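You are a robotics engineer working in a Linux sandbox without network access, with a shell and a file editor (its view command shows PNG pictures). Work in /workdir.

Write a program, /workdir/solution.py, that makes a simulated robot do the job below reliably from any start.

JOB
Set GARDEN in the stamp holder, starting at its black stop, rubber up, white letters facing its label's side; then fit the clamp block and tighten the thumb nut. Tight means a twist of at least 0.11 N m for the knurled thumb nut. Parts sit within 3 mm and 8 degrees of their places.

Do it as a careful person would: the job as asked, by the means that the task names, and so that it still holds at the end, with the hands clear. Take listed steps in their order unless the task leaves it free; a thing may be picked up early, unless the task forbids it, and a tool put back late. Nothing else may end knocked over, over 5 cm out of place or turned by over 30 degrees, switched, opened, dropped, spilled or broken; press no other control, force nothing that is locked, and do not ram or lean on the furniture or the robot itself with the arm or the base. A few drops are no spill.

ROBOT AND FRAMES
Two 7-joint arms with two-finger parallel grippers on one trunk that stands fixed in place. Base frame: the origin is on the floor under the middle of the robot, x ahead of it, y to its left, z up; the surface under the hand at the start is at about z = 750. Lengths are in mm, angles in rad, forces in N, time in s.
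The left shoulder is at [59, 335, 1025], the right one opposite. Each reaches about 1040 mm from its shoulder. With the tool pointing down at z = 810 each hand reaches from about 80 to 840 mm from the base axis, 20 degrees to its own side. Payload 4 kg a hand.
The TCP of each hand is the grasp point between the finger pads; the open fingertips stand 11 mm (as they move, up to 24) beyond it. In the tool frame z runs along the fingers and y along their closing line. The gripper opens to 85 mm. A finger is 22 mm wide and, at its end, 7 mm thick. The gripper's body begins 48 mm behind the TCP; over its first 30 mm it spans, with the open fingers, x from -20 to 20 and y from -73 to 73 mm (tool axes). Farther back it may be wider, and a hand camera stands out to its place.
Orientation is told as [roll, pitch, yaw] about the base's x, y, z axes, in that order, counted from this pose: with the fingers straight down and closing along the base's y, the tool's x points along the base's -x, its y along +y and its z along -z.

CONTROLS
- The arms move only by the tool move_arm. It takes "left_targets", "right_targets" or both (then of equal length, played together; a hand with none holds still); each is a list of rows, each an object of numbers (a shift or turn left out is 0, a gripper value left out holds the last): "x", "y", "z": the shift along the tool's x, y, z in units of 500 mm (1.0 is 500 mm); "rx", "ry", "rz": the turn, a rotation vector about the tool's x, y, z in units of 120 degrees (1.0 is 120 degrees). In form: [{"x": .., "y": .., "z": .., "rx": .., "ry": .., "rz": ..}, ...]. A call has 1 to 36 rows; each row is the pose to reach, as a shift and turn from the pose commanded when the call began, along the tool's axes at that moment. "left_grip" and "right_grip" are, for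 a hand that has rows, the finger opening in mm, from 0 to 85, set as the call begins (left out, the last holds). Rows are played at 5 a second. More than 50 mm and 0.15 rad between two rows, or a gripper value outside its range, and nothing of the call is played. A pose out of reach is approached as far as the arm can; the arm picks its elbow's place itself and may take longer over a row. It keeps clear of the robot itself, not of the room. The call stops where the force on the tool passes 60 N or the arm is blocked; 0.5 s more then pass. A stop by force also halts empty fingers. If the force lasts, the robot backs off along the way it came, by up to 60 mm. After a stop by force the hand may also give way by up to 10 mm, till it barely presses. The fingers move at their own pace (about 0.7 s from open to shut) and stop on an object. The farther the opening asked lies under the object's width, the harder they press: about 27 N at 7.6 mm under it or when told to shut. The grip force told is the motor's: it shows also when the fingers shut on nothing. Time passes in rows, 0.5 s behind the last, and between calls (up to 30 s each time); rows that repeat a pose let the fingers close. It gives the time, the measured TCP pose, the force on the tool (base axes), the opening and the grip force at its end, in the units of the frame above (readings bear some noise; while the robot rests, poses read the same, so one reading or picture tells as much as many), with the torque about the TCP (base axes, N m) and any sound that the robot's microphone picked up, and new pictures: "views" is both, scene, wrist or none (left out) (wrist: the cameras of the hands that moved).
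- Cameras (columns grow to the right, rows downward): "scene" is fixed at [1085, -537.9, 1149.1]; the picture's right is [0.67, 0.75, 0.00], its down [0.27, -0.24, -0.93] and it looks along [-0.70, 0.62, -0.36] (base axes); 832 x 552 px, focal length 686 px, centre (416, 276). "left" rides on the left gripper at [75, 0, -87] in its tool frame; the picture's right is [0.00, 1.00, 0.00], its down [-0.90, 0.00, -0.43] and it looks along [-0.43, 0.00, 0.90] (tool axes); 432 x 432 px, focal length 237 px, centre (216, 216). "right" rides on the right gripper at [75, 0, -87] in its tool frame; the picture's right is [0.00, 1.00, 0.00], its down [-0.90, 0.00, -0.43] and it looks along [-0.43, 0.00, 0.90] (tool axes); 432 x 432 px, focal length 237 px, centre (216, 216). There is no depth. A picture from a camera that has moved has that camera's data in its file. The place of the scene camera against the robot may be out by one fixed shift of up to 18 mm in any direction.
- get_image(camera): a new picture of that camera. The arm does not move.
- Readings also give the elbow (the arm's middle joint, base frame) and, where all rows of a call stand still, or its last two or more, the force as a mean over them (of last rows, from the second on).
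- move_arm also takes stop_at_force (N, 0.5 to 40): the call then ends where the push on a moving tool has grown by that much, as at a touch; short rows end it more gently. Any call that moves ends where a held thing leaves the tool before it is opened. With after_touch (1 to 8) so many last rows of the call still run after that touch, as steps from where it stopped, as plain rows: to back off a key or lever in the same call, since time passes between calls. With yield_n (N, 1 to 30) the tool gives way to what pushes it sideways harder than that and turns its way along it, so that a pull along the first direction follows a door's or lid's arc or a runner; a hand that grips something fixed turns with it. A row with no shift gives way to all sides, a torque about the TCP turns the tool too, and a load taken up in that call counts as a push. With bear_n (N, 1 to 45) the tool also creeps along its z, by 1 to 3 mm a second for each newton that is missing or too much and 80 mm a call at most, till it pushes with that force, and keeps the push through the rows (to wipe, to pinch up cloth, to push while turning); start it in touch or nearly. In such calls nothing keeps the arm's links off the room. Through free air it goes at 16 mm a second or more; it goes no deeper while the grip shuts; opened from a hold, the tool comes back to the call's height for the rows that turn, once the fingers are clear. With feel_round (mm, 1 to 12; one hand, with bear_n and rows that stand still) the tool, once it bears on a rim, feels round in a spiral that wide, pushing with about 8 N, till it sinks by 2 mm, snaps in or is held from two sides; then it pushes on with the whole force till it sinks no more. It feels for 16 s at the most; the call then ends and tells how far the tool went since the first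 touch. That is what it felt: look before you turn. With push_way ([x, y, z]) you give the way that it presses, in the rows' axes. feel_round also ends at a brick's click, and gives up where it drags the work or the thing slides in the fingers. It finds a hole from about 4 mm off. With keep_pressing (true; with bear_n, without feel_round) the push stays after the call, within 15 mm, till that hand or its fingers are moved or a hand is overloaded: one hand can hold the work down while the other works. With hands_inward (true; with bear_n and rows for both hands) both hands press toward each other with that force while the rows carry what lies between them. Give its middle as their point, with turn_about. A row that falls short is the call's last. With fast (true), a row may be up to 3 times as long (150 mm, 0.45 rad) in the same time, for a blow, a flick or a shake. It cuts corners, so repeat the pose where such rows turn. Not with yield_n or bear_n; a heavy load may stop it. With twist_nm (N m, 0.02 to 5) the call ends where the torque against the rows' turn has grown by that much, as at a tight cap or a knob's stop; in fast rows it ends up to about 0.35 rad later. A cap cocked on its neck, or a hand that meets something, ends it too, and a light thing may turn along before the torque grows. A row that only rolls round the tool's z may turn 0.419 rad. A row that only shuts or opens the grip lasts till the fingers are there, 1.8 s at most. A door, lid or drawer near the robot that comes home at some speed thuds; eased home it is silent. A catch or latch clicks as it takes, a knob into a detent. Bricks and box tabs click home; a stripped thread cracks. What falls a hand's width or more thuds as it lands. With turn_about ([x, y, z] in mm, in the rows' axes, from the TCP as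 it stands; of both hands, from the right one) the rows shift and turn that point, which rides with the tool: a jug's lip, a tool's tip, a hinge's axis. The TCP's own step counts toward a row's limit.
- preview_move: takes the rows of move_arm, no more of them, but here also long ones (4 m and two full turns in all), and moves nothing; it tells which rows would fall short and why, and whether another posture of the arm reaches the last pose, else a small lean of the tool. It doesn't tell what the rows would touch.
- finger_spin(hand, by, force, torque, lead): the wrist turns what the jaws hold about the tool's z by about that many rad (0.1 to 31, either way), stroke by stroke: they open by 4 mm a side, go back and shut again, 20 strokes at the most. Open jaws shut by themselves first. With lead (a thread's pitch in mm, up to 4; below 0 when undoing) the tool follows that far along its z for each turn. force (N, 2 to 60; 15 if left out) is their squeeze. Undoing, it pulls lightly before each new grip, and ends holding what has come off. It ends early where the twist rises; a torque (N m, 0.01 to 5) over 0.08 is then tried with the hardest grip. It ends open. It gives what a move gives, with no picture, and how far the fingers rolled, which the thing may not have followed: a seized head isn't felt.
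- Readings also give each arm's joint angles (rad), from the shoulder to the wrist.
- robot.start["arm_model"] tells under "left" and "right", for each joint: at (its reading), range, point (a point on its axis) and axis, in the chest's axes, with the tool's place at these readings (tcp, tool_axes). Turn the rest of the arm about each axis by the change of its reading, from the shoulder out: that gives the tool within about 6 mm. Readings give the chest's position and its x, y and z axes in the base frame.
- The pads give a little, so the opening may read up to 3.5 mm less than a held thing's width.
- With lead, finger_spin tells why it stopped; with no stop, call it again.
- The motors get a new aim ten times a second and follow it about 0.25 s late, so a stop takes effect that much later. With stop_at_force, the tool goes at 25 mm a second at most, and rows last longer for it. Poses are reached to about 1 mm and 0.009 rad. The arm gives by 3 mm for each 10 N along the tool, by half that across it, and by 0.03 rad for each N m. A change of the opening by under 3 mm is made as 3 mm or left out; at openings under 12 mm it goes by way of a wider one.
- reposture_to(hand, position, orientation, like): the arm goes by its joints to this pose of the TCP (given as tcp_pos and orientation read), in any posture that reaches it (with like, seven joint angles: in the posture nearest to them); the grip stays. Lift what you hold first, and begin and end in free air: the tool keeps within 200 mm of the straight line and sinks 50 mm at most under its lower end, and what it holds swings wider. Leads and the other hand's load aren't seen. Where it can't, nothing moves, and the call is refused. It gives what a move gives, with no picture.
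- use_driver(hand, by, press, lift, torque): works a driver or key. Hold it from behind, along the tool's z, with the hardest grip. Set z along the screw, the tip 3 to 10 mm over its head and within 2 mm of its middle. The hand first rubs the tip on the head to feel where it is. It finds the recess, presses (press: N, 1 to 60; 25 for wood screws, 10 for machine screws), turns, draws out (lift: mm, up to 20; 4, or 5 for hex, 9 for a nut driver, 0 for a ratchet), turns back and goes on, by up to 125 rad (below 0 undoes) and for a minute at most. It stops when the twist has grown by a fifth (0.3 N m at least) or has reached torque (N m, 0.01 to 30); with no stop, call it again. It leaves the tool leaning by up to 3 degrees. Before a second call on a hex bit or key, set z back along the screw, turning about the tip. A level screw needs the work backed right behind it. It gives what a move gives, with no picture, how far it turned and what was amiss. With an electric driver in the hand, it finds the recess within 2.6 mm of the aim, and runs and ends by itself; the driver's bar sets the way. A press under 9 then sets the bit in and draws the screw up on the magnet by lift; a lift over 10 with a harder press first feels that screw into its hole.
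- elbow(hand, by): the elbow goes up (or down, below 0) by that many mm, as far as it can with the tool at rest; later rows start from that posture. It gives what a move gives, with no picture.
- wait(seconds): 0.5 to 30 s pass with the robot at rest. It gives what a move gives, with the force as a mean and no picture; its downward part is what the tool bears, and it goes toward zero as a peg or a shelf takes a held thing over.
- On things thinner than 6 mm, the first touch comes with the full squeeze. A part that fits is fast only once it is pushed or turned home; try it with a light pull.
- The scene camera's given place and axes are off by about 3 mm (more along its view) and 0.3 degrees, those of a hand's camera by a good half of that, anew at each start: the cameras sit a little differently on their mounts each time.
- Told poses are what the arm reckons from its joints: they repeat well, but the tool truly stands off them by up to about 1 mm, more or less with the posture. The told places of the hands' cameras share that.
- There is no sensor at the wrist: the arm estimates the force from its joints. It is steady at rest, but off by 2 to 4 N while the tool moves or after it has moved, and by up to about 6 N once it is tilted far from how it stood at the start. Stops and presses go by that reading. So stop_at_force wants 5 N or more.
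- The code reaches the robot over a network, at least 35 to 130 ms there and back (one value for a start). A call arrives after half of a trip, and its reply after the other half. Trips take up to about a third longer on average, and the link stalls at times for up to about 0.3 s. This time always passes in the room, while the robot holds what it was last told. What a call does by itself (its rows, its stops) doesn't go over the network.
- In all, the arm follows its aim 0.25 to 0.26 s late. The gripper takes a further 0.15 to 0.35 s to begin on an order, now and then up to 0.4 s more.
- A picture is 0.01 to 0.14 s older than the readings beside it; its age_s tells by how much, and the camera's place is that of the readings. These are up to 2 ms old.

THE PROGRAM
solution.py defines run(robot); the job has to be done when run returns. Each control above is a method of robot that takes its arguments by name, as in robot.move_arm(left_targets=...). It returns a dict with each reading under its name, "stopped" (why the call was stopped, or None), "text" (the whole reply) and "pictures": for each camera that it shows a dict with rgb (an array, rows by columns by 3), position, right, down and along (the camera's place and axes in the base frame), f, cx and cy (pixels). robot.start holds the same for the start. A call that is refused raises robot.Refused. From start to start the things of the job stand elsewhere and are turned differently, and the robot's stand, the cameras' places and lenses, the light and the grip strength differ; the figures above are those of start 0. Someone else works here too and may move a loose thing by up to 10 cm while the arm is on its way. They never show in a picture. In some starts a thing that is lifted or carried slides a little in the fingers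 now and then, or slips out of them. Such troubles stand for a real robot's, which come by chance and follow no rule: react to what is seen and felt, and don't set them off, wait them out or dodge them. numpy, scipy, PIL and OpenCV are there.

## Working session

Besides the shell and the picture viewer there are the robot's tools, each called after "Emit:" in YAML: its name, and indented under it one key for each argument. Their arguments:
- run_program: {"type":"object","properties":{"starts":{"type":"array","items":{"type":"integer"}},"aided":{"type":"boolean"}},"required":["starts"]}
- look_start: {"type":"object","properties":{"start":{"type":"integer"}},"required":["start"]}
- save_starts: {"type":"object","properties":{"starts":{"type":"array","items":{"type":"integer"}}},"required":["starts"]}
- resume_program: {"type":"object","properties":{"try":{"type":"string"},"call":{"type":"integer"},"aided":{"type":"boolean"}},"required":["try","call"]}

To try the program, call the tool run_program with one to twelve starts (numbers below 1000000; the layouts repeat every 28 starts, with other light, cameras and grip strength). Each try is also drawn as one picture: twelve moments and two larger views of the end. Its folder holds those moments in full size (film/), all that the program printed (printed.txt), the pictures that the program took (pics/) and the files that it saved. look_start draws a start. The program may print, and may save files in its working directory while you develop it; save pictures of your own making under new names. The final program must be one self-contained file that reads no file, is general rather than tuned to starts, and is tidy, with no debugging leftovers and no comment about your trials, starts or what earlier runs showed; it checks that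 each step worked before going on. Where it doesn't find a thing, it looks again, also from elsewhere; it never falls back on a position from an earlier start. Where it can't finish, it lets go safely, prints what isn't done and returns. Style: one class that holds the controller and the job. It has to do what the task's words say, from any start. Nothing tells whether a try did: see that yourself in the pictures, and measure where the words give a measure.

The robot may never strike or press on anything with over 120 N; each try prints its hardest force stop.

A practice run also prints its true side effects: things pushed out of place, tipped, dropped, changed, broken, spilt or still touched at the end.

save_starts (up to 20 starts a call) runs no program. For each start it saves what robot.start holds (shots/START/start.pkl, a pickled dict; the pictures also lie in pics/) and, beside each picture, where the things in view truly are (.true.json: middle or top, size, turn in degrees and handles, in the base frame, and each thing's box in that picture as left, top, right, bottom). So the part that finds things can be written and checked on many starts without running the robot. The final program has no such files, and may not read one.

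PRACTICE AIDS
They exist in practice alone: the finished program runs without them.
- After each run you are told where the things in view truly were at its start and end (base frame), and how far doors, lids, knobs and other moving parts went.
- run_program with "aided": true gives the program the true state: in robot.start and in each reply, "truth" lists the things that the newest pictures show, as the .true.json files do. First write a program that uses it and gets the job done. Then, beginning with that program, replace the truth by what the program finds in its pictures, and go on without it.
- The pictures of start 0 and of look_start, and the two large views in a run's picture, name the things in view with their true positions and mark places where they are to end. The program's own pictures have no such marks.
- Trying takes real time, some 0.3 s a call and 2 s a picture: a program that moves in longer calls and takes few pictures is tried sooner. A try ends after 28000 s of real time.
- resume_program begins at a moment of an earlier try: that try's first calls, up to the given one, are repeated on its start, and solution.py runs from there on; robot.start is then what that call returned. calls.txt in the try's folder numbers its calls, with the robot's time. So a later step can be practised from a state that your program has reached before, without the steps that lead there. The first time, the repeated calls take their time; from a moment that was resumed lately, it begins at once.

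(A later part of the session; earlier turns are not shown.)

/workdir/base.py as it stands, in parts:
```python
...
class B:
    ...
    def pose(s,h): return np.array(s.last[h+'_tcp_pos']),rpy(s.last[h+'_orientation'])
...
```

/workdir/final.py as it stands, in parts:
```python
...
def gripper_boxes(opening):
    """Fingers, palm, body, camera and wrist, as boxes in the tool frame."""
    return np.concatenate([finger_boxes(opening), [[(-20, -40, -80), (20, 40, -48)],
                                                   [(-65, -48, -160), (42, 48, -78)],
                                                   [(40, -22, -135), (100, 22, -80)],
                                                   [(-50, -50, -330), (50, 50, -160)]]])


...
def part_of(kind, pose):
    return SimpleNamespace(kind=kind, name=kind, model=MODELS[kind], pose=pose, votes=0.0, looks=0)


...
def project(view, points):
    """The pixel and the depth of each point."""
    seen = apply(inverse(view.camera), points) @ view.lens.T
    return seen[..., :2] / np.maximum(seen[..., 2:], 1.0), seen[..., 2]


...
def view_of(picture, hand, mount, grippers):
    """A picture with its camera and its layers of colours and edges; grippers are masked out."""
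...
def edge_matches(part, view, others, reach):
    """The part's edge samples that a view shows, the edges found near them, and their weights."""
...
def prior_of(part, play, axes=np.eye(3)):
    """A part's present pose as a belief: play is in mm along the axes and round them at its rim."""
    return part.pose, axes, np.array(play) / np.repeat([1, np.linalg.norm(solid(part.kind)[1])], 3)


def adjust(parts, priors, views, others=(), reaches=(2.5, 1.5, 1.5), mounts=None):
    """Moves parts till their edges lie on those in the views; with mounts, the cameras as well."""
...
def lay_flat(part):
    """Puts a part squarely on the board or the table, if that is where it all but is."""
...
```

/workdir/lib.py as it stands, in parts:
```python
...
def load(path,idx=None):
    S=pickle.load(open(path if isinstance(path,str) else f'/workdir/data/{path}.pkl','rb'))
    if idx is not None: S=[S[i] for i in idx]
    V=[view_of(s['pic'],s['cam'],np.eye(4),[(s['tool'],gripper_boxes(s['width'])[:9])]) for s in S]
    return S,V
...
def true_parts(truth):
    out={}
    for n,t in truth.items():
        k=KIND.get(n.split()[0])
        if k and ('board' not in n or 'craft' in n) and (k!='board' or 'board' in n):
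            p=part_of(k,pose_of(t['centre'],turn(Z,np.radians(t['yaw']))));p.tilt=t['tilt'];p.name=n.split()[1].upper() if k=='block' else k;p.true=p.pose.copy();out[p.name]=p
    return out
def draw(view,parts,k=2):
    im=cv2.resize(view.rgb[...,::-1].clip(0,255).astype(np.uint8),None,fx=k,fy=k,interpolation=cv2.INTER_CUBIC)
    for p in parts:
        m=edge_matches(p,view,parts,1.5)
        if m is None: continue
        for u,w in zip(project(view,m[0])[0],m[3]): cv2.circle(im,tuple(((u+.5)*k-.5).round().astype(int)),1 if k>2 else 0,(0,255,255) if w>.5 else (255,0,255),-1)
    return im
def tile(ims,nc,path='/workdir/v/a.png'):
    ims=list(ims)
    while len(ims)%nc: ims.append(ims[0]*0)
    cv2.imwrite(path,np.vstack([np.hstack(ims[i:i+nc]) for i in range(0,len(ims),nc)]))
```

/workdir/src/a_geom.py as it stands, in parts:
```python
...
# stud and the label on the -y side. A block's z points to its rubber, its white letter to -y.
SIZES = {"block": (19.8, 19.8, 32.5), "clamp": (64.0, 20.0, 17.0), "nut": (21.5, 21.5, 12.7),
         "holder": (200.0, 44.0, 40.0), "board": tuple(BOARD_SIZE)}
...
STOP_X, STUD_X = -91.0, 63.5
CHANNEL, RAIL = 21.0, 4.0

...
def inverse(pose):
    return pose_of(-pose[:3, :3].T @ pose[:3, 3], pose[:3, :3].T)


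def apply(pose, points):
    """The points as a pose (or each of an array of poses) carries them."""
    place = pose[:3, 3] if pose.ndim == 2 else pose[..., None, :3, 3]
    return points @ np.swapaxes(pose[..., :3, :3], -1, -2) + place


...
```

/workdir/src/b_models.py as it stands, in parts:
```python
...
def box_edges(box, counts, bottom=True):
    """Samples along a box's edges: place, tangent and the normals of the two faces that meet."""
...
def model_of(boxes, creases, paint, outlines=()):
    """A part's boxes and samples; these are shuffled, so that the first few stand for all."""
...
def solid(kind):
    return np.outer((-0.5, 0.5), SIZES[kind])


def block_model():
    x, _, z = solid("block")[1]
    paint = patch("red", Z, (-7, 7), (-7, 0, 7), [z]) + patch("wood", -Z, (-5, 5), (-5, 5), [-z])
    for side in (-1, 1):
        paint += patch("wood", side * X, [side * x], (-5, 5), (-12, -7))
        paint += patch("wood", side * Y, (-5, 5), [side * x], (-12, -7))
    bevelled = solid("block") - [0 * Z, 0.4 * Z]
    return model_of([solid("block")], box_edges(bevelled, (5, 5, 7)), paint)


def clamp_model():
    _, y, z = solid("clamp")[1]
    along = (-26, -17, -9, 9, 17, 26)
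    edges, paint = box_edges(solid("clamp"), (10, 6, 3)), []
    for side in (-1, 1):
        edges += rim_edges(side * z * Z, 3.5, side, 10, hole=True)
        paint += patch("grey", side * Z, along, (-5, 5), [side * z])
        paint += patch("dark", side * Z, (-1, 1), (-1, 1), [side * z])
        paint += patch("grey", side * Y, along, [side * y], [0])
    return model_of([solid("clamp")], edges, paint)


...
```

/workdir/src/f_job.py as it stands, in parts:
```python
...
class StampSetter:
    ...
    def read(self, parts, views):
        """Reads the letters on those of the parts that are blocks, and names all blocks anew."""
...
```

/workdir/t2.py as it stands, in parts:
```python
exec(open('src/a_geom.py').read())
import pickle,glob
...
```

Emit:
run_program:
  starts: [6]
  aided: true

```text
start 6: the program ran to its end; ended at 559 s after 249 calls; force stops 0; side effects: none; picture: runs/015_start6/film.png
truly, at the start (base frame, mm): stamp holder middle [650.0, -87.0, 779.0], turned -90.0 degrees; letter g block middle [703.0, -97.0, 775.0], turned -57.0 degrees; letter a block middle [710.0, -155.0, 775.0], turned 160.0 degrees; letter r block middle [493.0, -295.0, 775.0], turned -106.0 degrees; letter d block middle [510.0, -191.0, 775.0], turned -13.0 degrees; letter e block middle [664.0, -225.0, 775.0], turned -114.0 degrees; letter n block middle [604.0, -37.0, 775.0], turned 100.0 degrees; clamp block middle [503.0, -131.0, 767.0], turned 44.0 degrees; knurled thumb nut middle [515.0, -391.0, 761.0], turned -2.0 degrees; letter s block middle [590.0, 145.0, 775.0], turned -86.0 degrees; letter o block middle [590.0, -260.0, 775.0], turned -86.0 degrees; green craft board middle [600.0, -90.0, 754.0], turned -90.0 degrees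; letter t block middle [655.0, -330.0, 775.0], turned -83.0 degrees; pen cap middle [749.0, 240.0, 756.0], turned -88.0 degrees
truly, at the end (base frame, mm): stamp holder middle [650.0, -83.0, 779.0], turned -90.0 degrees; letter g block middle [650.0, -3.0, 789.0], turned -90.0 degrees; letter a block middle [650.0, -23.0, 789.0], turned -90.0 degrees; letter r block middle [649.0, -43.0, 789.0], turned -90.0 degrees; letter d block middle [650.0, -63.0, 789.0], turned -90.0 degrees; letter e block middle [649.0, -83.0, 789.0], turned -90.0 degrees; letter n block middle [650.0, -103.0, 789.0], turned -90.0 degrees; clamp block middle [649.0, -146.0, 781.0], turned 90.0 degrees; knurled thumb nut middle [650.0, -147.0, 801.0], turned 134.0 degrees; letter t block middle [655.0, -330.0, 775.0], turned -83.0 degrees; letter o block middle [590.0, -260.0, 775.0], turned -86.0 degrees
truly, parts that move: squared page turns from 0 (shut) to 180 (open) degrees: 180 at the start, 180 to 180 on the way, 180 at the end; journal front cover turns from 0 (shut) to 180 (open) degrees: 180 at the start, 180 to 180 on the way, 180 at the end; checked page turns from 0 (shut) to 180 (open) degrees: -0 at the start, -0 to -0 on the way, -0 at the end; bead page marker turns from -100 (shut) to 100 (open) degrees: 0.4 at the start, 0.4 to 0.4 on the way, 0.4 at the end; bead page marker turns from -100 (shut) to 100 (open) degrees: 0.4 at the start, 0.4 to 0.4 on the way, 0.4 at the end; bead page marker turns from -100 (shut) to 100 (open) degrees: 0.4 at the start, 0.4 to 0.4 on the way, 0.4 at the end; tea-stained page turns from 0 (shut) to 180 (open) degrees: -0 at the start, -0 to -0 on the way, -0 at the end; blue page turns from 0 (shut) to 180 (open) degrees: -0 at the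 start, -0 to -0 on the way, -0 at the end
Looking again: the holder is not where it was.
Looking again: the holder is not where it was.
Looking again: the holder is not where it was.
Looking again: the holder is not where it was.
Gr Ar Rr Dr Er Nl Nr clr nur hol ! hol ! hol ! hol !
```

```bash
cd /workdir; cut -c1-215 runs/015_start6/log.txt | sed -n '1,42p'
```

```text
  67.4 locate 11s shots..9 [[1.278, -1.197, 2.313, -0.003, -0.001, 0.001], [-0.011, 0.78, -3.818, 0.0, -0.0, -0.004]]
  67.4      holder [649.6 -88.  778.6] up [0. 0. 1.] m0.55 n584 c0.53  TRUTH d=[-0.4 -1.  -0.4] yaw -90.0/-90.0 tilt 0
  67.4      E [ 663.5 -226.2  775.4] up [0. 0. 1.] m0.69 n216 c0.62 sure 6.6 6.1 TRUTH d=[-0.5 -1.2  0.4] yaw -114.9/-114.0 tilt 0
  67.4      N [603.4 -37.6 775.3] up [-0.  0.  1.] m0.68 n205 c0.61 sure 6.4 4.7 TRUTH d=[-0.6 -0.6  0.3] yaw 101.7/100.0 tilt 0
  67.4      S [589.2 144.2 775.2] up [0. 0. 1.] m0.68 n178 c0.59 sure 6.3 4.6 TRUTH d=[-0.8 -0.8  0.2] yaw -86.2/-86.0 tilt 0
  67.4      G [702.6 -97.7 775.3] up [ 0. -0.  1.] m0.66 n192 c0.58 sure 4.1 5.2 TRUTH d=[-0.4 -0.7  0.3] yaw -57.6/-57.0 tilt 0
  67.4      A [ 709.7 -155.8  775.1] up [-0.  0.  1.] m0.65 n149 c0.56 sure 8.2 5.5 TRUTH d=[-0.3 -0.8  0.1] yaw 160.3/160.0 tilt 0
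  67.4      D [ 509.2 -192.3  775.6] up [-0. -0.  1.] m0.63 n179 c0.55 sure 4.5 6.8 TRUTH d=[-0.8 -1.3  0.6] yaw -12.5/-13.0 tilt 0
  67.4      O [ 589.4 -261.2  775.5] up [0. 0. 1.] m0.60 n250 c0.55 sure 4.1 4.1 TRUTH d=[-0.6 -1.2  0.5] yaw -87.1/-86.0 tilt 0
  67.4      T [ 654.9 -331.5  775.2] up [ 0. -0.  1.] m0.60 n190 c0.53 sure 7.0 6.5 TRUTH d=[-0.1 -1.5  0.2] yaw -82.8/-83.0 tilt 0
  67.4      R [ 492.2 -296.2  775.4] up [0.01 0.   1.  ] m0.62 n141 c0.52 sure 6.5 5.5 TRUTH d=[-0.8 -1.2  0.4] yaw -105.4/-106.0 tilt 0
  67.4      clamp [ 502.1 -132.5  767.6] up [-0.  0.  1.] m0.52 n235 c0.47  TRUTH d=[-0.9 -1.5  0.6] yaw 43.9/44.0 tilt 0
  67.4      nut [ 514.  -392.8  761.3] up [0.02 0.45 0.89] m0.49 n126 c0.41  TRUTH d=[-1.  -1.8  0.3] yaw 1.9/-2.0 tilt 26
  67.4 TAKE G right lean 0 0 w 19.8 to [650.  -7. 789.] last True cost 1.3
  83.0   refit G shot 10 m0.67 n39 moved [ 0.9 -0.5  0. ] 0.015 TRUTH d=[-0.4 -1.7  0.3] yaw -56.7/-57.0 tilt 0
  85.6    play r 10 ok err [-0.1 -0.   0.1] [0.001, 0.001, -0.0] F [-0.8, 0.2, 2.1] w 33.1  
  86.8    play r 1 ok err [0.4 0.1 0.2] [-0.001, 0.002, 0.0] F [-1.2, 0.2, 2.3] w 20.0  
  90.9   refit holder shot 11 m0.66 n72 moved [-0.   0.1  0.1] 0.001 TRUTH d=[-0.3 -1.  -0.3] yaw -90.0/-90.0 tilt 0
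  90.9   inhand G m0.65 n15 shift [-1.3   0.    0.18] rot [-0.0, 0.056, 0.0] w 20.0
  93.2    play r 8 ok err [-0.2  0.4  0.6] [-0.004, 0.001, -0.001] F [-1.4, -0.4, 1.3] w 20.0  
  94.0   refit holder shot 12 m0.62 n60 moved [-0.  -0.1  0.1] -0.001 TRUTH d=[-0.3 -1.  -0.2] yaw -90.0/-90.0 tilt 0
  94.0   inhand G m0.63 n15 shift [-0.22  0.    0.22] rot [-0.0, 0.052, 0.0] w 20.0
  95.5    play r 4 ok err [ 0.3 -0.5 -0. ] [-0.002, -0.0, 0.006] F [-0.6, -0.8, 1.1] w 20.0  
  96.4    play r 2 ok err [ 1.2 -0.1  0.5] [-0.0, 0.003, 0.0] F [-0.9, -3.8, 1.2] w 20.0  
  99.6   refit holder shot 13 m0.45 n78 moved [-0.7  0.1  0. ] -0.002 TRUTH d=[-0.2 -1.3 -0.2] yaw -90.1/-90.0 tilt 0
  99.6   refit G shot 13 m0.69 n39 moved [0.9 0.  0. ] 0.004 TRUTH d=[-0.  -1.1  0.4] yaw -89.9/-90.0 tilt 0
  99.6 TAKE A right lean 0 0 w 19.8 to [650. -26. 789.] last True cost 0.5
 103.0   refit A shot 14 m0.64 n39 moved [-0.  1. -0.] -0.010 TRUTH d=[-0.6 -1.8  0.1] yaw 159.7/160.0 tilt 0
 105.7    play r 10 ok err [-0.2  0.3  0.8] [-0.002, -0.0, -0.002] F [0.3, -1.0, 1.7] w 32.8  
 107.1    play r 1 ok err [ 0.1  0.1 -0.3] [0.0, 0.0, 0.0] F [0.3, -1.2, 2.2] w 20.0  
 112.8   refit holder shot 15 m0.46 n91 moved [ 0.2 -0.1  0. ] 0.001 TRUTH d=[-0.2 -1.5 -0.2] yaw -90.1/-90.0 tilt 0
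 112.8   inhand A m0.49 n20 shift [-1.1  -0.09  0.2 ] rot [0.0, 0.011, -0.0] w 20.0
 115.1    play r 8 ok err [-0.7 -0.2  0.8] [0.0, -0.002, -0.001] F [1.5, -1.4, 0.3] w 20.0  
 115.9   refit holder shot 16 m0.50 n67 moved [ 0.2  0.1 -0. ] -0.001 TRUTH d=[-0.2 -1.7 -0.2] yaw -90.1/-90.0 tilt 0
 115.9   inhand A m0.54 n11 shift [ 0.2  -0.09  0.06] rot [0.0, 0.019, -0.0] w 20.0
 117.4    play r 4 ok err [ 0.1 -0.6 -0.3] [0.002, -0.002, -0.002] F [-0.5, -0.9, 0.2] w 20.0  
 118.4    play r 2 ok err [-1.6  0.6  0.4] [-0.002, -0.001, 0.001] F [-2.1, -5.1, 3.0] w 20.0  
 121.5   refit holder shot 17 m0.45 n106 moved [-0.8 -0.1 -0. ] 0.001 TRUTH d=[-0.3 -1.9 -0.2] yaw -90.1/-90.0 tilt 0
 121.5   refit A shot 17 m0.63 n21 moved [ 0.8 -0.   0. ] 0.004 TRUTH d=[-0.3 -1.4  0.3] yaw -89.9/-90.0 tilt 0
 121.5 TAKE R right lean 0 0 w 19.8 to [650. -45. 789.] last True cost 0.2
 128.9   refit R shot 18 m0.64 n39 moved [-0.2  0.4 -0. ] -0.012 TRUTH d=[-0.3 -1.1  0.4] yaw -106.0/-106.0 tilt 0
 131.6    play r 10 ok err [-0.1 -0.5  0.5] [0.001, -0.0, 0.001] F [0.1, 0.7, -0.1] w 32.8  
```

```bash
cd /workdir; cut -c1-330 runs/015_start6/log.txt | awk '/TAKE clamp/{f=1} f' | head -52; grep inhand runs/015_start6/log.txt | head -12 | cut -c1-150
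```

```text
 242.8 TAKE clamp right lean 0 0 w 20.0 to [ 649. -148.  781.] last True cost 0.1
 247.8   refit clamp shot 35 m0.47 n54 moved [ 0.3 -0.5  0. ] 0.006 TRUTH d=[-0.3 -1.6  0.6] yaw 44.3/44.0 tilt 0
 250.6    play r 11 ok err [0.4 0.5 0.3] [0.004, -0.006, -0.001] F [0.0, -0.3, 1.6] w 32.8  
 252.0    play r 1 ok err [-0.1  0.1 -0.2] [0.0, 0.0, 0.0] F [-0.1, 0.0, 1.8] w 20.0  
 256.2   refit holder shot 36 m0.58 n48 moved [-0. -0.  0.] -0.000 TRUTH d=[-0.7 -1.2 -0.1] yaw -90.0/-90.0 tilt 0
 256.2   inhand clamp m0.70 n38 shift [ 0.5  -0.07 -0.12] rot [0.0, 0.011, -0.001] w 20.0
 257.9    play r 5 ok err [ 0.4  0.1 -0.1] [-0.0, -0.001, -0.0] F [0.5, 0.3, 1.2] w 20.0  
 258.6   refit holder shot 37 m0.55 n44 moved [-0.  -0.2  0. ] 0.000 TRUTH d=[-0.9 -1.2 -0.1] yaw -90.0/-90.0 tilt 0
 258.6   inhand clamp m0.71 n38 shift [-0.18 -0.03 -0.16] rot [0.0, 0.011, -0.0] w 20.0
 260.7    play r 7 ok err [ 0.1 -0.1 -0.7] [-0.0, -0.003, -0.002] F [1.3, -1.4, 2.4] w 20.0  
 264.3   refit holder shot 38 m0.47 n68 moved [-0.1 -0.1  0. ] 0.000 TRUTH d=[-1.  -1.1 -0.1] yaw -90.0/-90.0 tilt 0
 264.3   refit clamp shot 38 m0.72 n35 moved [ 0.6 -0.  -0. ] 0.002 TRUTH d=[-1.  -2.2  0.4] yaw -89.9/90.0 tilt 0
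 264.3 TAKE nut right lean 27 0 w 21.5 to [ 649. -148.  796.] last True cost 0.4
 271.4   refit nut shot 39 m0.64 n46 moved [ 0.4  0.6 -0.3] -0.000 TRUTH d=[-0.6 -1.1  0.3] yaw 1.6/-2.0 tilt 26
 275.2    play r 16 ok err [ 0.1 -0.2 -0.5] [0.002, -0.003, 0.003] F [-0.1, -0.5, -0.5] w 33.5  
 276.6    play r 1 ok err [0.  0.1 0.1] [0.0, 0.0, 0.0] F [-0.2, -0.4, -0.4] w 22.0  
 285.0   refit holder shot 40 m0.60 n66 moved [0.8 0.1 0. ] -0.001 TRUTH d=[-0.9 -1.9 -0.1] yaw -90.0/-90.0 tilt 0
 285.0   inhand nut m0.73 n31 shift [-0.96 -0.16  0.13] rot [-0.001, 0.007, 0.0] w 22.0
 286.7    play r 5 ok err [-0.1  0.1  0.6] [0.004, 0.003, -0.0] F [-1.2, 2.6, -0.3] w 22.0  
 287.4   refit holder shot 41 m0.55 n49 moved [ 0.   0.1 -0. ] -0.001 TRUTH d=[-0.8 -1.9 -0.2] yaw -90.1/-90.0 tilt 0
 287.4   inhand nut m0.66 n31 shift [-0.27  0.01  0.25] rot [-0.0, 0.015, 0.0] w 22.0
 288.7    play r 3 ok err [-0.4  0.1 -0.9] [-0.003, 0.003, -0.001] F [0.8, 0.2, 2.2] w 22.0  
 315.3   spin t: 315.3 | right_tcp_pos: [649.7, -147.2, 823.2] | right_orientation: [-0.002, 0.0, 0.85] | right_wrist_force: [-0.3, -0.1, 1.3] | right_mean force: [0.16, -0.05, 1.32] | right_ft_torque: [-0.01, -0.09, 0.09] | right_width: 32.8 | right_grip_force: 0.1 | fingers rolled: 6.999 | strokes: 3
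 317.9   refit holder shot 42 m0.59 n43 moved [-2.5 -0.2 -0. ] 0.005 TRUTH d=[-1.   0.6 -0.2] yaw -89.8/-90.0 tilt 0
 317.9   refit nut shot 42 m0.61 n47 moved [ 0.3  0.3 -2. ] -0.000 TRUTH d=[-0.4  0.8 -1.3] yaw -89.8/134.0 tilt 0
 317.9 TAKE holder left lean 25 25 w 44.0 to [649. -82. 779.] last  cost 0.0
 329.9   refit holder shot 43 m0.24 n82 moved [0. 0. 0.] 0.000 TRUTH d=[-1.   0.6 -0.2] yaw -89.8/-90.0 tilt 0
 329.9 TROUBLE the holder is not where it was
 383.4 locate 16s shots..55 [[1.278, -1.197, 2.313, -0.003, -0.001, 0.001], [-0.011, 0.78, -3.818, 0.0, -0.0, -0.004]]
 383.4      holder [649.1 -84.1 778.9] up [ 0. -0.  1.] m0.55 n310 c0.51  TRUTH d=[-0.9 -1.1 -0.1] yaw -90.0/-90.0 tilt 0
 383.4      T [ 653.9 -330.9  775.2] up [ 0. -0.  1.] m0.65 n147 c0.56 sure 7.5 6.7 TRUTH d=[-1.1 -0.9  0.2] yaw -82.3/-83.0 tilt 0
 383.4      S [589.1 144.1 775.1] up [0. 0. 1.] m0.63 n137 c0.53 sure 7.0 6.9 TRUTH d=[-0.9 -0.9  0.1] yaw -84.2/-86.0 tilt 0
 383.4      O [ 589.1 -261.5  775.5] up [0. 0. 1.] m0.62 n156 c0.53 sure 3.8 5.6 TRUTH d=[-0.9 -1.5  0.5] yaw -84.4/-86.0 tilt 0
 383.4      N [ 649.  -103.7  789.4] up [-0.  0.  1.] m0.63 n78 c0.38 sure 9.7 6.1 TRUTH d=[-1.  -0.7  0.4] yaw -89.6/-90.0 tilt 0
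 383.4      D [649.2 -63.7 789.4] up [0. 0. 1.] m0.58 n106 c0.38 sure 5.6 8.6 TRUTH d=[-0.8 -0.7  0.4] yaw -87.5/-90.0 tilt 0
 383.4      E [648.5 -84.5 789.4] up [0. 0. 1.] m0.58 n81 c0.35 sure 9.6 10.8 TRUTH d=[-0.5 -1.5  0.4] yaw -89.5/-90.0 tilt 0
 383.4      G [649.   -3.8 789.3] up [ 0. -0.  1.] m0.55 n76 c0.33 sure 3.8 3.6 TRUTH d=[-1.  -0.8  0.3] yaw -91.2/-90.0 tilt 0
 383.4      R [648.6 -43.3 789.4] up [0. 0. 1.] m0.49 n92 c0.31 sure 7.7 5.4 TRUTH d=[-0.4 -0.3  0.4] yaw -91.2/-90.0 tilt 0
 383.4      A [648.9 -23.8 789.3] up [0. 0. 1.] m0.40 n72 c0.24 sure 8.6 5.3 TRUTH d=[-1.1 -0.8  0.3] yaw -90.3/-90.0 tilt 0
 383.4      clamp [ 648.9 -147.6  781.5] up [ 0. -0.  1.] m0.40 n89 c0.25  TRUTH d=[-0.1 -1.6  0.5] yaw -89.6/90.0 tilt 0
 383.4      nut [ 647.8 -148.7  799.9] up [ 0. -0.  1.] m0.66 n83 c0.41  TRUTH d=[-2.2 -1.7 -1.1] yaw -94.2/134.0 tilt 0
 383.4 TAKE holder left lean 25 25 w 44.0 to [649. -84. 779.] last  cost 0.0
 406.9   refit holder shot 56 m0.22 n92 moved [0. 0. 0.] 0.000 TRUTH d=[-0.9 -1.1 -0.1] yaw -90.0/-90.0 tilt 0
 406.9 TROUBLE the holder is not where it was
 445.5 locate 16s shots..68 [[1.278, -1.197, 2.313, -0.003, -0.001, 0.001], [-0.011, 0.78, -3.818, 0.0, -0.0, -0.004]]
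 445.5      holder [649.  -84.1 778.8] up [ 0. -0.  1.] m0.53 n403 c0.50  TRUTH d=[-1.  -1.1 -0.2] yaw -90.0/-90.0 tilt 0
 445.5      O [ 588.8 -261.5  775.5] up [0. 0. 1.] m0.64 n162 c0.56 sure 8.2 5.3 TRUTH d=[-1.2 -1.5  0.5] yaw -86.6/-86.0 tilt 0
 445.5      S [589.  144.3 775.1] up [0. 0. 1.] m0.63 n161 c0.54 sure 12.6 5.8 TRUTH d=[-1.  -0.7  0.1] yaw -86.1/-86.0 tilt 0
 445.5      T [ 654.1 -330.9  775.2] up [ 0. -0.  1.] m0.61 n190 c0.53 sure 12.6 7.6 TRUTH d=[-0.9 -0.9  0.2] yaw -83.3/-83.0 tilt 0
 445.5      D [649.  -64.8 789.5] up [ 0. -0.  1.] m0.68 n123 c0.45 sure 9.3 12.1 TRUTH d=[-1.  -1.8  0.5] yaw -90.3/-90.0 tilt 0
 445.5      G [649.3  -4.6 789.3] up [ 0. -0.  1.] m0.72 n78 c0.44 sure 8.2 8.7 TRUTH d=[-0.7 -1.6  0.3] yaw -89.7/-90.0 tilt 0
 445.5      N [ 648.9 -103.1  789.5] up [-0.  0.  1.] m0.71 n83 c0.43 sure 14.3 6.4 TRUTH d=[-1.1 -0.1  0.5] yaw -91.0/-90.0 tilt 0
  90.9   inhand G m0.65 n15 shift [-1.3   0.    0.18] rot [-0.0, 0.056, 0.0] w 20.0
  94.0   inhand G m0.63 n15 shift [-0.22  0.    0.22] rot [-0.0, 0.052, 0.0] w 20.0
 112.8   inhand A m0.49 n20 shift [-1.1  -0.09  0.2 ] rot [0.0, 0.011, -0.0] w 20.0
 115.9   inhand A m0.54 n11 shift [ 0.2  -0.09  0.06] rot [0.0, 0.019, -0.0] w 20.0
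 137.5   inhand R m0.57 n15 shift [-0.87  0.    0.03] rot [-0.0, 0.053, 0.0] w 20.0
 140.6   inhand R m0.62 n15 shift [-0.22  0.    0.24] rot [-0.0, 0.057, 0.0] w 20.0
 158.9   inhand D m0.53 n14 shift [-0.21  0.    0.  ] rot [0.0, 0.051, -0.0] w 20.0
 162.0   inhand D m0.60 n15 shift [ 0.78  0.   -0.22] rot [0.0, -0.014, -0.0] w 20.0
 178.0   inhand E m0.59 n14 shift [-0.64  0.    0.21] rot [-0.0, 0.054, 0.0] w 20.0
 181.1   inhand E m0.65 n15 shift [-0.51  0.    0.11] rot [-0.0, 0.056, 0.0] w 20.0
 234.1   inhand N m0.56 n15 shift [ 0.33  0.   -0.05] rot [0.0, 0.056, -0.0] w 20.0
 237.2   inhand N m0.64 n15 shift [-0.15 -0.    0.23] rot [0.0, 0.054, -0.0] w 20.0
```

```bash
cd /workdir; cat >> lib.py <<'E'
def shot(run,i):
    global _S,_R
    if globals().get('_R')!=run: _S=pickle.load(open(glob.glob(f'/workdir/runs/{run}*/shots.pkl')[0],'rb'));_R=run
    s=_S[i];v=view_of(s['pic'],s['cam'],s['mount'],[(t,gripper_boxes(w)[:9 if h==s['cam'] else None]) for h,(t,w) in s['tools'].items()])
    P={}
    for k,n,p in s['parts']: P[n]=part_of(k,p.copy());P[n].name=n
    if s['held']: P[s['held'][0]].pose=s['tool']@s['held'][1]
    return s,v,P
def crop(v,parts,pt,r=70,k=4,mask=True):
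    im=draw(v,parts,k)
    if mask:
        c,_=cv2.findContours(cv2.resize(np.uint8(v.free),None,fx=k,fy=k,interpolation=cv2.INTER_NEAREST),cv2.RETR_LIST,cv2.CHAIN_APPROX_SIMPLE);cv2.drawContours(im,c,-1,(255,128,0),1)
    u=project(v,pt)[0].clip(r,432-r).astype(int)
    return im[(u[1]-r)*k:(u[1]+r)*k,(u[0]-r)*k:(u[0]+r)*k]
E
cat > p3.py <<'E'
from lib import *
ims=[]
for i in (11,12,16,37):
    s,v,P=shot('015',i);p=P[s['held'][0]];ims.append(crop(v,list(P.values()),p.pose[:3,3],60,4))
for i in (41,43):
    s,v,P=shot('015',i);ims.append(crop(v,list(P.values()),P['nut' if i==41 else 'holder'].pose[:3,3],60,4))
tile(ims,3)
E
python3 p3.py
```

```text
(no output)
```

View /workdir/v/a.png

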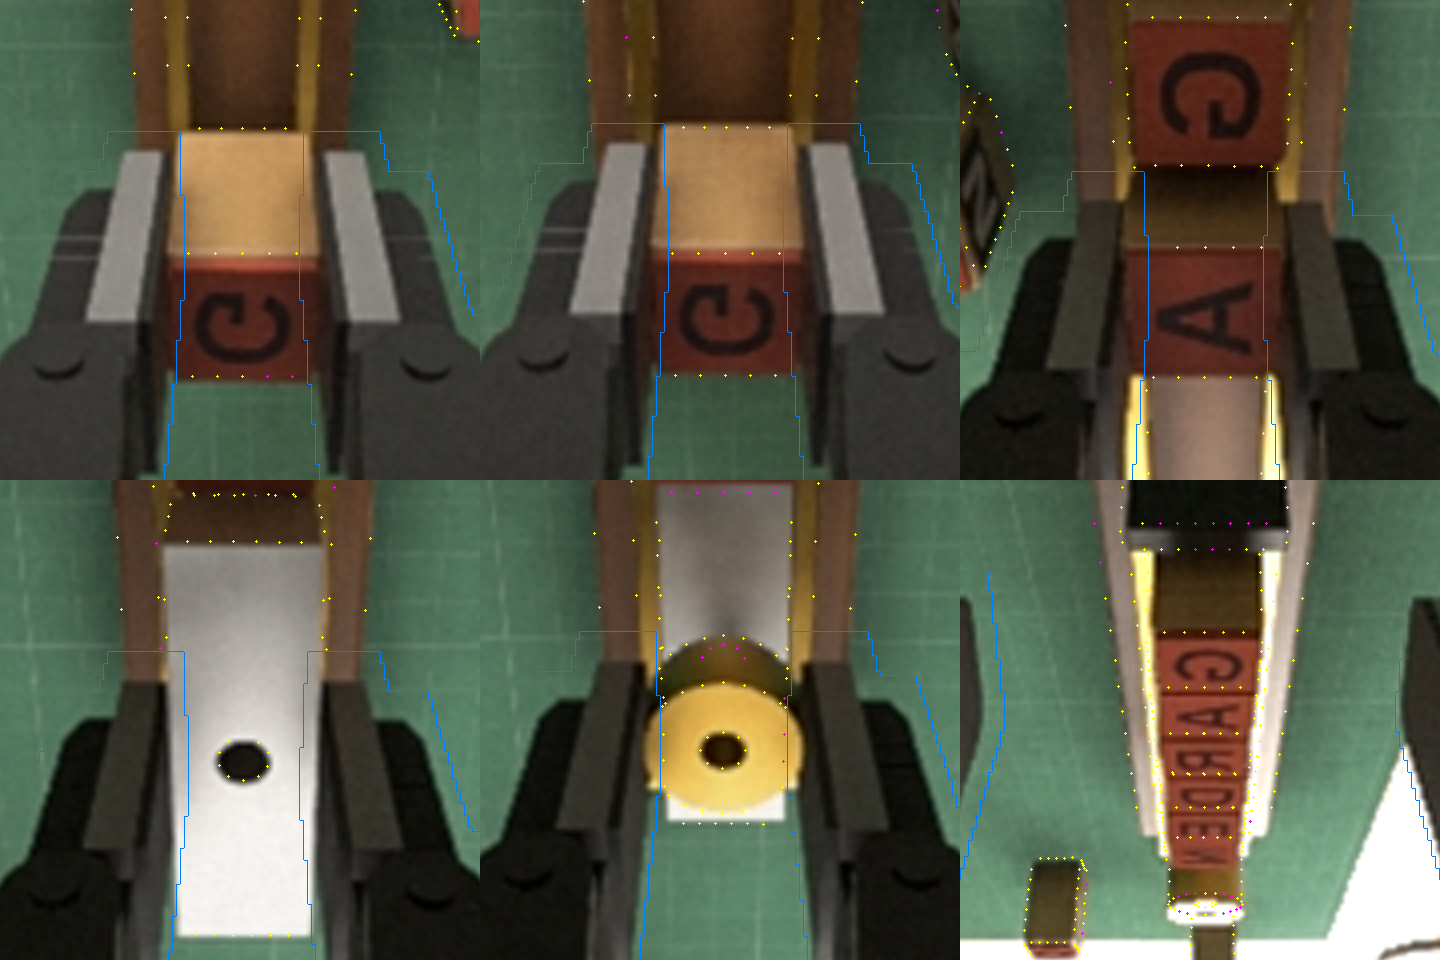

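```bash
cd /workdir; python3 - <<'E'
s=open('src/a_geom.py').read()
s=s.replace('"block": (19.8, 19.8, 32.5)','"block": (20.0, 20.0, 33.0)')
open('src/a_geom.py','w').write(s)
s=open('src/b_models.py').read()
old=s[s.index('    bevelled = solid("block")'):s.index("def clamp_model")]
s=s.replace(old,'''    edges = box_edges(solid("block"), (5, 5, 7))
    brim = [edge for edge in edges if edge[0][2] == z]
    wood = [[place - RUBBER * Z, along, one + two - Z, one + two - Z] for place, along, one, two in brim]
    return model_of([solid("block")], [edge for edge in edges if edge[0][2] < z] + wood, paint, brim)


''')
open('src/b_models.py','w').write(s)
s=open('src/a_geom.py').read()
s=s.replace("CHANNEL, RAIL = 21.0, 4.0","CHANNEL, RAIL, RUBBER = 21.0, 4.0, 3.0")
open('src/a_geom.py','w').write(s)
E
cat > p4.py <<'E'
from lib import *
import collections,os
R=collections.defaultdict(list)
for st in (1,6,7,13,15,16,21,23):
    S,V=load(st);T=true_parts(S[-1]['truth'])
    M,B,F=pickle.load(open(f'data/found{st}.pk','rb'))
    for v in V: v.camera=v.camera@M[v.hand]
    P=[]
    for k,p,n in F:
        q=part_of(k,p);q.name=n
        if n in T and np.linalg.norm((T[n].true-p)[:3,3])<3 and not T[n].tilt: lay_flat(q);P.append(q)
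    adjust(P,[prior_of(p,(3,3,.05,.05,.05,3)) for p in P],V,(),(2.5,2,1.5,1.5),M)
    for p in P:
        for v in V:
            d=project(v,p.pose[:3,3])[1]
            m=edge_matches(p,v,P,2.5)
            if m is None or d>215: continue
            pts,ac,off,w=m;loc=apply(inverse(p.pose),pts);e=apply(inverse(p.pose),v.camera[:3,3])
            for q,l,a,o,ww in zip(pts,loc,ac,off,w):
                if ww<.5: continue
                J=[(project(v,q+p.pose[:3,k]*.1)[0]-project(v,q)[0])@a*10 for k in range(3)]
                l=l.round(1)+0.
                if p.kind=='block':
                    if abs(abs(l[0])-abs(l[1]))<.1: R['block vert'].append((o,J[0]*np.sign(l[0])+J[1]*np.sign(l[1]),0))
                    else:
                        k=int(abs(l[1])>abs(l[0]));R['block z%s %s'%(l[2],'near' if (e[k]-l[k])*l[k]>0 else 'far')].append((o,J[k]*np.sign(l[k]),J[2]))
                if p.kind=='holder':
                    if abs(J[0])>2*abs(J[1]) and abs(l[0])>90 and abs(l[1])not in(22,14.5,10.5): R['holder x%s z%s'%(l[0],l[2])].append((o,J[0],J[2]))
                    elif abs(l[0]-63.5)<3.1 and abs(l[1])<3.1 and abs(J[0])>abs(J[1]): R['stud %s'%('top' if l[2]==20 else 'side')].append((o,J[0],0))
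                    elif abs(l[0])<90 and abs(l[1])>5: R['holder y%s z%s'%(abs(l[1]),l[2])].append((o,J[1]*np.sign(l[1]),J[2]))
for k in sorted(R):
    a=np.array(R[k])
    if len(a)<25: continue
    w=np.ones(len(a))
    for _ in range(10):
        x=np.linalg.solve((a[:,1:].T*w)@a[:,1:]+.1*np.eye(2),(a[:,1:].T*w)@a[:,0]);r=a[:,0]-a[:,1:]@x;w=1/(1+(r/.4)**2)
    print(k,len(a),'out/up',x,'mad %.2f'%np.median(abs(r)))
E
OMP_NUM_THREADS=1 python3 p4.py
```

```text
block vert 4114 out/up [-0.11  0.  ] mad 0.69
block z-16.5 near 1869 out/up [-0.19  0.56] mad 0.68
block z13.5 near 1547 out/up [-0.09  0.53] mad 0.67
block z16.5 far 2443 out/up [-0.09 -0.27] mad 0.71
holder x-100.0 z-19.0 51 out/up [-0.12  0.72] mad 0.26
holder x-100.0 z-6.4 51 out/up [0.02 0.24] mad 0.32
holder x-100.0 z-6.5 47 out/up [-0.03 -0.23] mad 0.25
holder x-91.0 z10.0 215 out/up [0.28 0.31] mad 0.42
holder x-98.7 z10.0 217 out/up [0.49 0.24] mad 0.32
holder x100.0 z-19.0 65 out/up [-0.64 -1.47] mad 0.40
holder x100.0 z-6.4 150 out/up [-0.05  0.16] mad 0.50
holder x100.0 z-6.5 102 out/up [ 0.01 -0.01] mad 0.70
holder y10.5 z2.0 1340 out/up [0.03 0.43] mad 0.43
holder y14.5 z2.0 1332 out/up [-0.01  0.52] mad 0.52
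holder y22.0 z-19.0 363 out/up [-0.15  1.02] mad 0.42
holder y22.0 z-6.4 586 out/up [-0.   -0.09] mad 0.52
holder y22.0 z-6.5 393 out/up [ 0.02 -0.3 ] mad 0.54
stud side 69 out/up [-0.05  0.  ] mad 0.78
stud top 66 out/up [0.22 0.  ] mad 0.88
```

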